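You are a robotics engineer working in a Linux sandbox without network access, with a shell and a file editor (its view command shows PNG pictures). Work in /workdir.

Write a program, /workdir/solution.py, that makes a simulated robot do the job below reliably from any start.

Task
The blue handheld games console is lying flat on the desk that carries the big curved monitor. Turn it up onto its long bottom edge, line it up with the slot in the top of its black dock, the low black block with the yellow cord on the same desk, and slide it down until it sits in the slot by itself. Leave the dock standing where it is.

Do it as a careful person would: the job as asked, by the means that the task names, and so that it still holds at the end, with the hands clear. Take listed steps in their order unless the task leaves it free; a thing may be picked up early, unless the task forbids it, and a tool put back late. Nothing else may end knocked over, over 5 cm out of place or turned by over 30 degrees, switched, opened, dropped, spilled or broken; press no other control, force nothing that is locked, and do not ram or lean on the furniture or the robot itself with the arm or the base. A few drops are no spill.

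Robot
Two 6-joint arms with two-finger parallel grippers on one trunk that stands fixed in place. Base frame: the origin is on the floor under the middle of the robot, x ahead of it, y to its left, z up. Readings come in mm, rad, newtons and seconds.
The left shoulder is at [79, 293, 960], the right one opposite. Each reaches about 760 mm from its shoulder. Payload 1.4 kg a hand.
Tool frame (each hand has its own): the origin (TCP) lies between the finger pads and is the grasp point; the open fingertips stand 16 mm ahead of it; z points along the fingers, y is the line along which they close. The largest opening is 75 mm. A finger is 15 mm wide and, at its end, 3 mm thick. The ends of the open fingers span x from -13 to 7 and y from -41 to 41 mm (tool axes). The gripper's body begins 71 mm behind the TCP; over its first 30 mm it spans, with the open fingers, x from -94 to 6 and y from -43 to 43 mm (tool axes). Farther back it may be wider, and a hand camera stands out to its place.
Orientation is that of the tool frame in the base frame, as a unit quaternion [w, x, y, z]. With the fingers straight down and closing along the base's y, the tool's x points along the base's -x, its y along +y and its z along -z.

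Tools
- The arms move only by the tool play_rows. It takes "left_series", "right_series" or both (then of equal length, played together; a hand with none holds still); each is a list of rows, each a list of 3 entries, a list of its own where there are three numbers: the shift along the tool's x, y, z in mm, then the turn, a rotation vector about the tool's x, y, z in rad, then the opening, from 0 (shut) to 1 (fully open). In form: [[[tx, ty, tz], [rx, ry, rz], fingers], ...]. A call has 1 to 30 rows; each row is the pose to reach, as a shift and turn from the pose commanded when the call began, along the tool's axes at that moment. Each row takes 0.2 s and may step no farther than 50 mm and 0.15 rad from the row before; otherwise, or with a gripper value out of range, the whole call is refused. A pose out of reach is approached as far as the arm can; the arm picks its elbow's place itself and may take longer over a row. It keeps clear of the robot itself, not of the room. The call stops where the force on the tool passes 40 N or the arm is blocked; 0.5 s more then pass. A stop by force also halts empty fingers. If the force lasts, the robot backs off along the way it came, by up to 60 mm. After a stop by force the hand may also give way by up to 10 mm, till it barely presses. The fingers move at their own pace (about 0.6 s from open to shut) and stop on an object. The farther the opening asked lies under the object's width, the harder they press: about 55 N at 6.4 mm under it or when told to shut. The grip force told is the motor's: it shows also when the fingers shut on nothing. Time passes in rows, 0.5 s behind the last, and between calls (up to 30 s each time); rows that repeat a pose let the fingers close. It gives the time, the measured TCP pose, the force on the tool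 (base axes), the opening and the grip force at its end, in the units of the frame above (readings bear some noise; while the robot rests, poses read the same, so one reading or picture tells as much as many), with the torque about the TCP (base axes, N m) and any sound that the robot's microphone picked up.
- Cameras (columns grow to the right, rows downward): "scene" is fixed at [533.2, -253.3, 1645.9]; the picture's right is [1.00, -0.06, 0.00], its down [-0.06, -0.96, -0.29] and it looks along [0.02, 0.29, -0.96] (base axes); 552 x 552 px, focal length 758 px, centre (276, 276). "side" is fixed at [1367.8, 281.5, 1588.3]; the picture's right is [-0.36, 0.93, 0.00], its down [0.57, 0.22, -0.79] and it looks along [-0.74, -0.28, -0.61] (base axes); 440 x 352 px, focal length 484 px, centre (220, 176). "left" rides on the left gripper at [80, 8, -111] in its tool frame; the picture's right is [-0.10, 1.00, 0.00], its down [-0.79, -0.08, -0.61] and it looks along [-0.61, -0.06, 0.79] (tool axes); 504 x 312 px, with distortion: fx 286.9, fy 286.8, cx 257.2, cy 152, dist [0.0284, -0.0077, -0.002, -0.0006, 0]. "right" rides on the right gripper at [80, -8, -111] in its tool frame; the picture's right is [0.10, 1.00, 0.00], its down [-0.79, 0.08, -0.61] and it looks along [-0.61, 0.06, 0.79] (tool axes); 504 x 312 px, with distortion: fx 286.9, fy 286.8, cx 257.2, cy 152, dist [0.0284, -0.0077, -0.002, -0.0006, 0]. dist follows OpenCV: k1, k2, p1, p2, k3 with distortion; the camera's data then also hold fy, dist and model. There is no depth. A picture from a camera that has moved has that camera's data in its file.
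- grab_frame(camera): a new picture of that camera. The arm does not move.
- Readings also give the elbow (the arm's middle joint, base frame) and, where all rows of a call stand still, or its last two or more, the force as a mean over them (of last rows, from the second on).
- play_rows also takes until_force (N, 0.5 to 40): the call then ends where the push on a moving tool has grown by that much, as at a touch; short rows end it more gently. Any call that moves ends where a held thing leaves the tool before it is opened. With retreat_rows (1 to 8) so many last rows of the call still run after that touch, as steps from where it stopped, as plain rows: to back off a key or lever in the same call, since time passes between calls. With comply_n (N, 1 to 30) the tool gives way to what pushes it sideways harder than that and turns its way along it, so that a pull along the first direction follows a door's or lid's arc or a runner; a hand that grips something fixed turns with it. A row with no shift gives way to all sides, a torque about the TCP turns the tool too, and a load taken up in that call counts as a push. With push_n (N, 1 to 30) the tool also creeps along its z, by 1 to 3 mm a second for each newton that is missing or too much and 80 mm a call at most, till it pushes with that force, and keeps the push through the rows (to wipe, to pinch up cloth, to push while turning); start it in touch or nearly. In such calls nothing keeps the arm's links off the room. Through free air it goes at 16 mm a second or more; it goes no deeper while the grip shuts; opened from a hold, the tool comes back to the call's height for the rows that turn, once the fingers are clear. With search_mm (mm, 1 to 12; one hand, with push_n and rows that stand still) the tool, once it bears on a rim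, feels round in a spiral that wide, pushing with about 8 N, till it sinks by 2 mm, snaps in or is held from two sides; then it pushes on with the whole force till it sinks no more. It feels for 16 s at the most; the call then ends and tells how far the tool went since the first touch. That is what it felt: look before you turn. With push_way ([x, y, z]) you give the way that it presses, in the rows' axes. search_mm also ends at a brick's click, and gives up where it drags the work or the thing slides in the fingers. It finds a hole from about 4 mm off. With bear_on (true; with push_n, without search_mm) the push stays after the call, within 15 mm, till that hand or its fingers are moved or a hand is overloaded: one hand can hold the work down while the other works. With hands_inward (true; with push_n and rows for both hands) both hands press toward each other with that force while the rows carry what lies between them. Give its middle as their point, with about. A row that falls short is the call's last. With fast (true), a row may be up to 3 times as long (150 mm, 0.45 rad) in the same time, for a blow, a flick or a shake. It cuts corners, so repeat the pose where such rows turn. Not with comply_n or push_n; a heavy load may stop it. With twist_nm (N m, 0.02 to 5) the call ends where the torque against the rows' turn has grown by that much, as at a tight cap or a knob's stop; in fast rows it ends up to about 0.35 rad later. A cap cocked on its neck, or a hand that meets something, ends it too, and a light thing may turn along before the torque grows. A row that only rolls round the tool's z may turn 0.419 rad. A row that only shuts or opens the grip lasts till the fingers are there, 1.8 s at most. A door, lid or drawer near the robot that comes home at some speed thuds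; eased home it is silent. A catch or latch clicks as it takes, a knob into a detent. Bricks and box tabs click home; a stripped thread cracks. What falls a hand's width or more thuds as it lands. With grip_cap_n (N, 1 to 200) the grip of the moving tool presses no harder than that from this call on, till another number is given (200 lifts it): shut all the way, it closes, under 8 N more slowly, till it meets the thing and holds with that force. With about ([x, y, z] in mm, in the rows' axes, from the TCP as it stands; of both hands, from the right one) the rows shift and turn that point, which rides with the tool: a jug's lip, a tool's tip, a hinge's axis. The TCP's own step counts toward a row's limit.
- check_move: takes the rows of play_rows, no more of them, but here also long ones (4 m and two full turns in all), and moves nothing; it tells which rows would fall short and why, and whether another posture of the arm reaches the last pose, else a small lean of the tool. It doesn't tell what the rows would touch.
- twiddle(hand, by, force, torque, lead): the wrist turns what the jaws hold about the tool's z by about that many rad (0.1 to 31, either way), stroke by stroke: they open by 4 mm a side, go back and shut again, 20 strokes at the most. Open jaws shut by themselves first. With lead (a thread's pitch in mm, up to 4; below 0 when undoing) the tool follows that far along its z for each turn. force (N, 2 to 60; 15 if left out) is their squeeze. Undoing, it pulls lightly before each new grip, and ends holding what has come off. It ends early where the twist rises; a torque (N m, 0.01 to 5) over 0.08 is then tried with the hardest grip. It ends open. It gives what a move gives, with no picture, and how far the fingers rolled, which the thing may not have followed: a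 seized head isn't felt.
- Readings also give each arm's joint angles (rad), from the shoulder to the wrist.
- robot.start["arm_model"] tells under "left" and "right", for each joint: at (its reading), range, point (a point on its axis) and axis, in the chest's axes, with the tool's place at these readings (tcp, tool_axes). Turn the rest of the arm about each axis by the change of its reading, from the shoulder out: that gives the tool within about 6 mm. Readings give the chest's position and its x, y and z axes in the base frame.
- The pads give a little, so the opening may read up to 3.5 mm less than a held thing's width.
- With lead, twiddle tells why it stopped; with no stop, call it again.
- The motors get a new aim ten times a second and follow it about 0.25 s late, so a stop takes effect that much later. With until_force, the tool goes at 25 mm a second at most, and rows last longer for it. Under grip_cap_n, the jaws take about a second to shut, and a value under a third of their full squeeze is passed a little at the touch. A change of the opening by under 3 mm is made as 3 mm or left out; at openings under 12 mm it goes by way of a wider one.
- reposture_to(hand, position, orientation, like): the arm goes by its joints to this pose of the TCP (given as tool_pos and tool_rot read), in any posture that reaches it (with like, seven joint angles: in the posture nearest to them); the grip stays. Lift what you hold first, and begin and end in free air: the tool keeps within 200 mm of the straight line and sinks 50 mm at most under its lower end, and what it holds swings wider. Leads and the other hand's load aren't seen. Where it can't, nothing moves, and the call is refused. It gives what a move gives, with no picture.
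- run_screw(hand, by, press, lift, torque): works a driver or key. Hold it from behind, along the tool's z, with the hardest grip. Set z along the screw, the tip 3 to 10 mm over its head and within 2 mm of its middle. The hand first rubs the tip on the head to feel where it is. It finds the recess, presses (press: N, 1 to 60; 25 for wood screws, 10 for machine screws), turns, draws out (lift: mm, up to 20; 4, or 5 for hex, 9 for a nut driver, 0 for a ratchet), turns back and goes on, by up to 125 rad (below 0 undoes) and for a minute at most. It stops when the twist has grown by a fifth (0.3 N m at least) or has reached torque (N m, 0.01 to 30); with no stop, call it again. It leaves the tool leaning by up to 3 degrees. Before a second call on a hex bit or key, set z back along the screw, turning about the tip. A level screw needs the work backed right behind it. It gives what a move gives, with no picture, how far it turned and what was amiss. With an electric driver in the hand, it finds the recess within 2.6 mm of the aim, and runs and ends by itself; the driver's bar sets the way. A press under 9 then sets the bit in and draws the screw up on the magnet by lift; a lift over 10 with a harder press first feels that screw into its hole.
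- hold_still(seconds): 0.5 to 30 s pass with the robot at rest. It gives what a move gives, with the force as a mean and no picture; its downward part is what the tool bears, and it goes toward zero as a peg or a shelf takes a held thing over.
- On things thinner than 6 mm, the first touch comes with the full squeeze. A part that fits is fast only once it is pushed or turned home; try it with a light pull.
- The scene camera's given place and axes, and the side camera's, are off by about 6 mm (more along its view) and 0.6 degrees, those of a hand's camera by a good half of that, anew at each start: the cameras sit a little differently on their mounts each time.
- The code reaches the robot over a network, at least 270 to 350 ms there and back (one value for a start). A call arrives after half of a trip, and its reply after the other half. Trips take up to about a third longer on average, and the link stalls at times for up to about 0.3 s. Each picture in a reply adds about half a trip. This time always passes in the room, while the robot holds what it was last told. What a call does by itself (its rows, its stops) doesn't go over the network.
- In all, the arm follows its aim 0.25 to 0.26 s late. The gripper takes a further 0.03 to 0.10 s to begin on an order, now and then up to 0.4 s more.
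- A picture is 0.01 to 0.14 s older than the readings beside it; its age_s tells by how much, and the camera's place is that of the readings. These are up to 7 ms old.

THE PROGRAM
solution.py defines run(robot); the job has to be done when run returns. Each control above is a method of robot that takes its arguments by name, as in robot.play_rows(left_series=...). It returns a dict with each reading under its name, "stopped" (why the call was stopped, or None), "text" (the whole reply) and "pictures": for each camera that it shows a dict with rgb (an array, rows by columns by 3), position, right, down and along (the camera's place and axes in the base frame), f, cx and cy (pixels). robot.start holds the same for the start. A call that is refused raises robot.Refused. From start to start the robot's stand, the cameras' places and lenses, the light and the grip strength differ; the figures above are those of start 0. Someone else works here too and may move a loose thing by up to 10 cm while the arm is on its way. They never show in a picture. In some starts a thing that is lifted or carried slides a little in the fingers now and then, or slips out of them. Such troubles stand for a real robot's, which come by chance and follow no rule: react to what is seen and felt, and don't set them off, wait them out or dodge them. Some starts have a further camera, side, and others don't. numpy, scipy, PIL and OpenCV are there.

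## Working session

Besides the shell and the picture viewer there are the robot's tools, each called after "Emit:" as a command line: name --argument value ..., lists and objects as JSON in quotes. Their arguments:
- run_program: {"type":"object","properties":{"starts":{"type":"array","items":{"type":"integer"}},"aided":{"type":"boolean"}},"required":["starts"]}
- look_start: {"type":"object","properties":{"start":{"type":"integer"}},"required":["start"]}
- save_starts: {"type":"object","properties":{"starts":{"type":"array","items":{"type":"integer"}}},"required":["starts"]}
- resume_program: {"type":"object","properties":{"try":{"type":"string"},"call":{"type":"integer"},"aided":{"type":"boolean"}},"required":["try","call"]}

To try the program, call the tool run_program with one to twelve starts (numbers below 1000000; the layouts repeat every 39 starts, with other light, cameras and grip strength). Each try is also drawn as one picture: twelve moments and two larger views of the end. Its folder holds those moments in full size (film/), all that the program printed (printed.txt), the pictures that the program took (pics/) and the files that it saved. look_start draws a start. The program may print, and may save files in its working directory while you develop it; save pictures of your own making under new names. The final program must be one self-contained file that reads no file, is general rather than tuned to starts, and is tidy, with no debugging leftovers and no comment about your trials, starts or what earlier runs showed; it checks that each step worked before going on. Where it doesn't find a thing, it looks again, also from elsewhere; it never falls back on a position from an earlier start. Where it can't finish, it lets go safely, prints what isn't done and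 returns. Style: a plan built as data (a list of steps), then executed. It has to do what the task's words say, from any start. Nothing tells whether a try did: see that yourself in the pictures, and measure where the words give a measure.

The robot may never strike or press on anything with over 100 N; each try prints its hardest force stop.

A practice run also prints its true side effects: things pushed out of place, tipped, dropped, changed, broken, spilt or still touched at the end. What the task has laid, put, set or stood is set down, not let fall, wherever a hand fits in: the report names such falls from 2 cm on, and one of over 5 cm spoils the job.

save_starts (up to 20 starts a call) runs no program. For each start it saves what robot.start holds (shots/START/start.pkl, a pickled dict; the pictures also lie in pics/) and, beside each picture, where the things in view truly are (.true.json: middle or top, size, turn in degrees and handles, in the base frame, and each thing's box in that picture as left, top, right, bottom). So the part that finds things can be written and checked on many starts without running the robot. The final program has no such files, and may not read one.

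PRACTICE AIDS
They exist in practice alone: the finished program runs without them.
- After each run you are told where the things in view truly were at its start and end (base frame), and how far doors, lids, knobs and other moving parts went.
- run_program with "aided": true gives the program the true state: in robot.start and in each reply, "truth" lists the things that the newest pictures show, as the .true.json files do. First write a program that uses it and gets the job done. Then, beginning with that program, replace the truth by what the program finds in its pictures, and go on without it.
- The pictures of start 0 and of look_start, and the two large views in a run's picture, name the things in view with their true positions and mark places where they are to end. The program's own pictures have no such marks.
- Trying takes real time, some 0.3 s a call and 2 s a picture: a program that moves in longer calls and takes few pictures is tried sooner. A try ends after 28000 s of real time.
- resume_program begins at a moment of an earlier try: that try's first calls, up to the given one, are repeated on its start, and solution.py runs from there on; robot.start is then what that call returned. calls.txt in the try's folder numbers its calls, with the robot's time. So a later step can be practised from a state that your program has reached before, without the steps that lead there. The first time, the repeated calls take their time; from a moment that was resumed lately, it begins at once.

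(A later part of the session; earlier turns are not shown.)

```bash
cd /workdir && md5sum solution.py old/final_a.py && grep -c "truth\|open(\|pickle" solution.py; cat runs/027_start*/printed.txt runs/028_start*/printed.txt | sort | uniq -c
```

```text
e6ab9f12fc8de6ca354468ffa714a9b7  solution.py
e6ab9f12fc8de6ca354468ffa714a9b7  old/final_a.py
0
     24 Done: the console sits in its dock.
```

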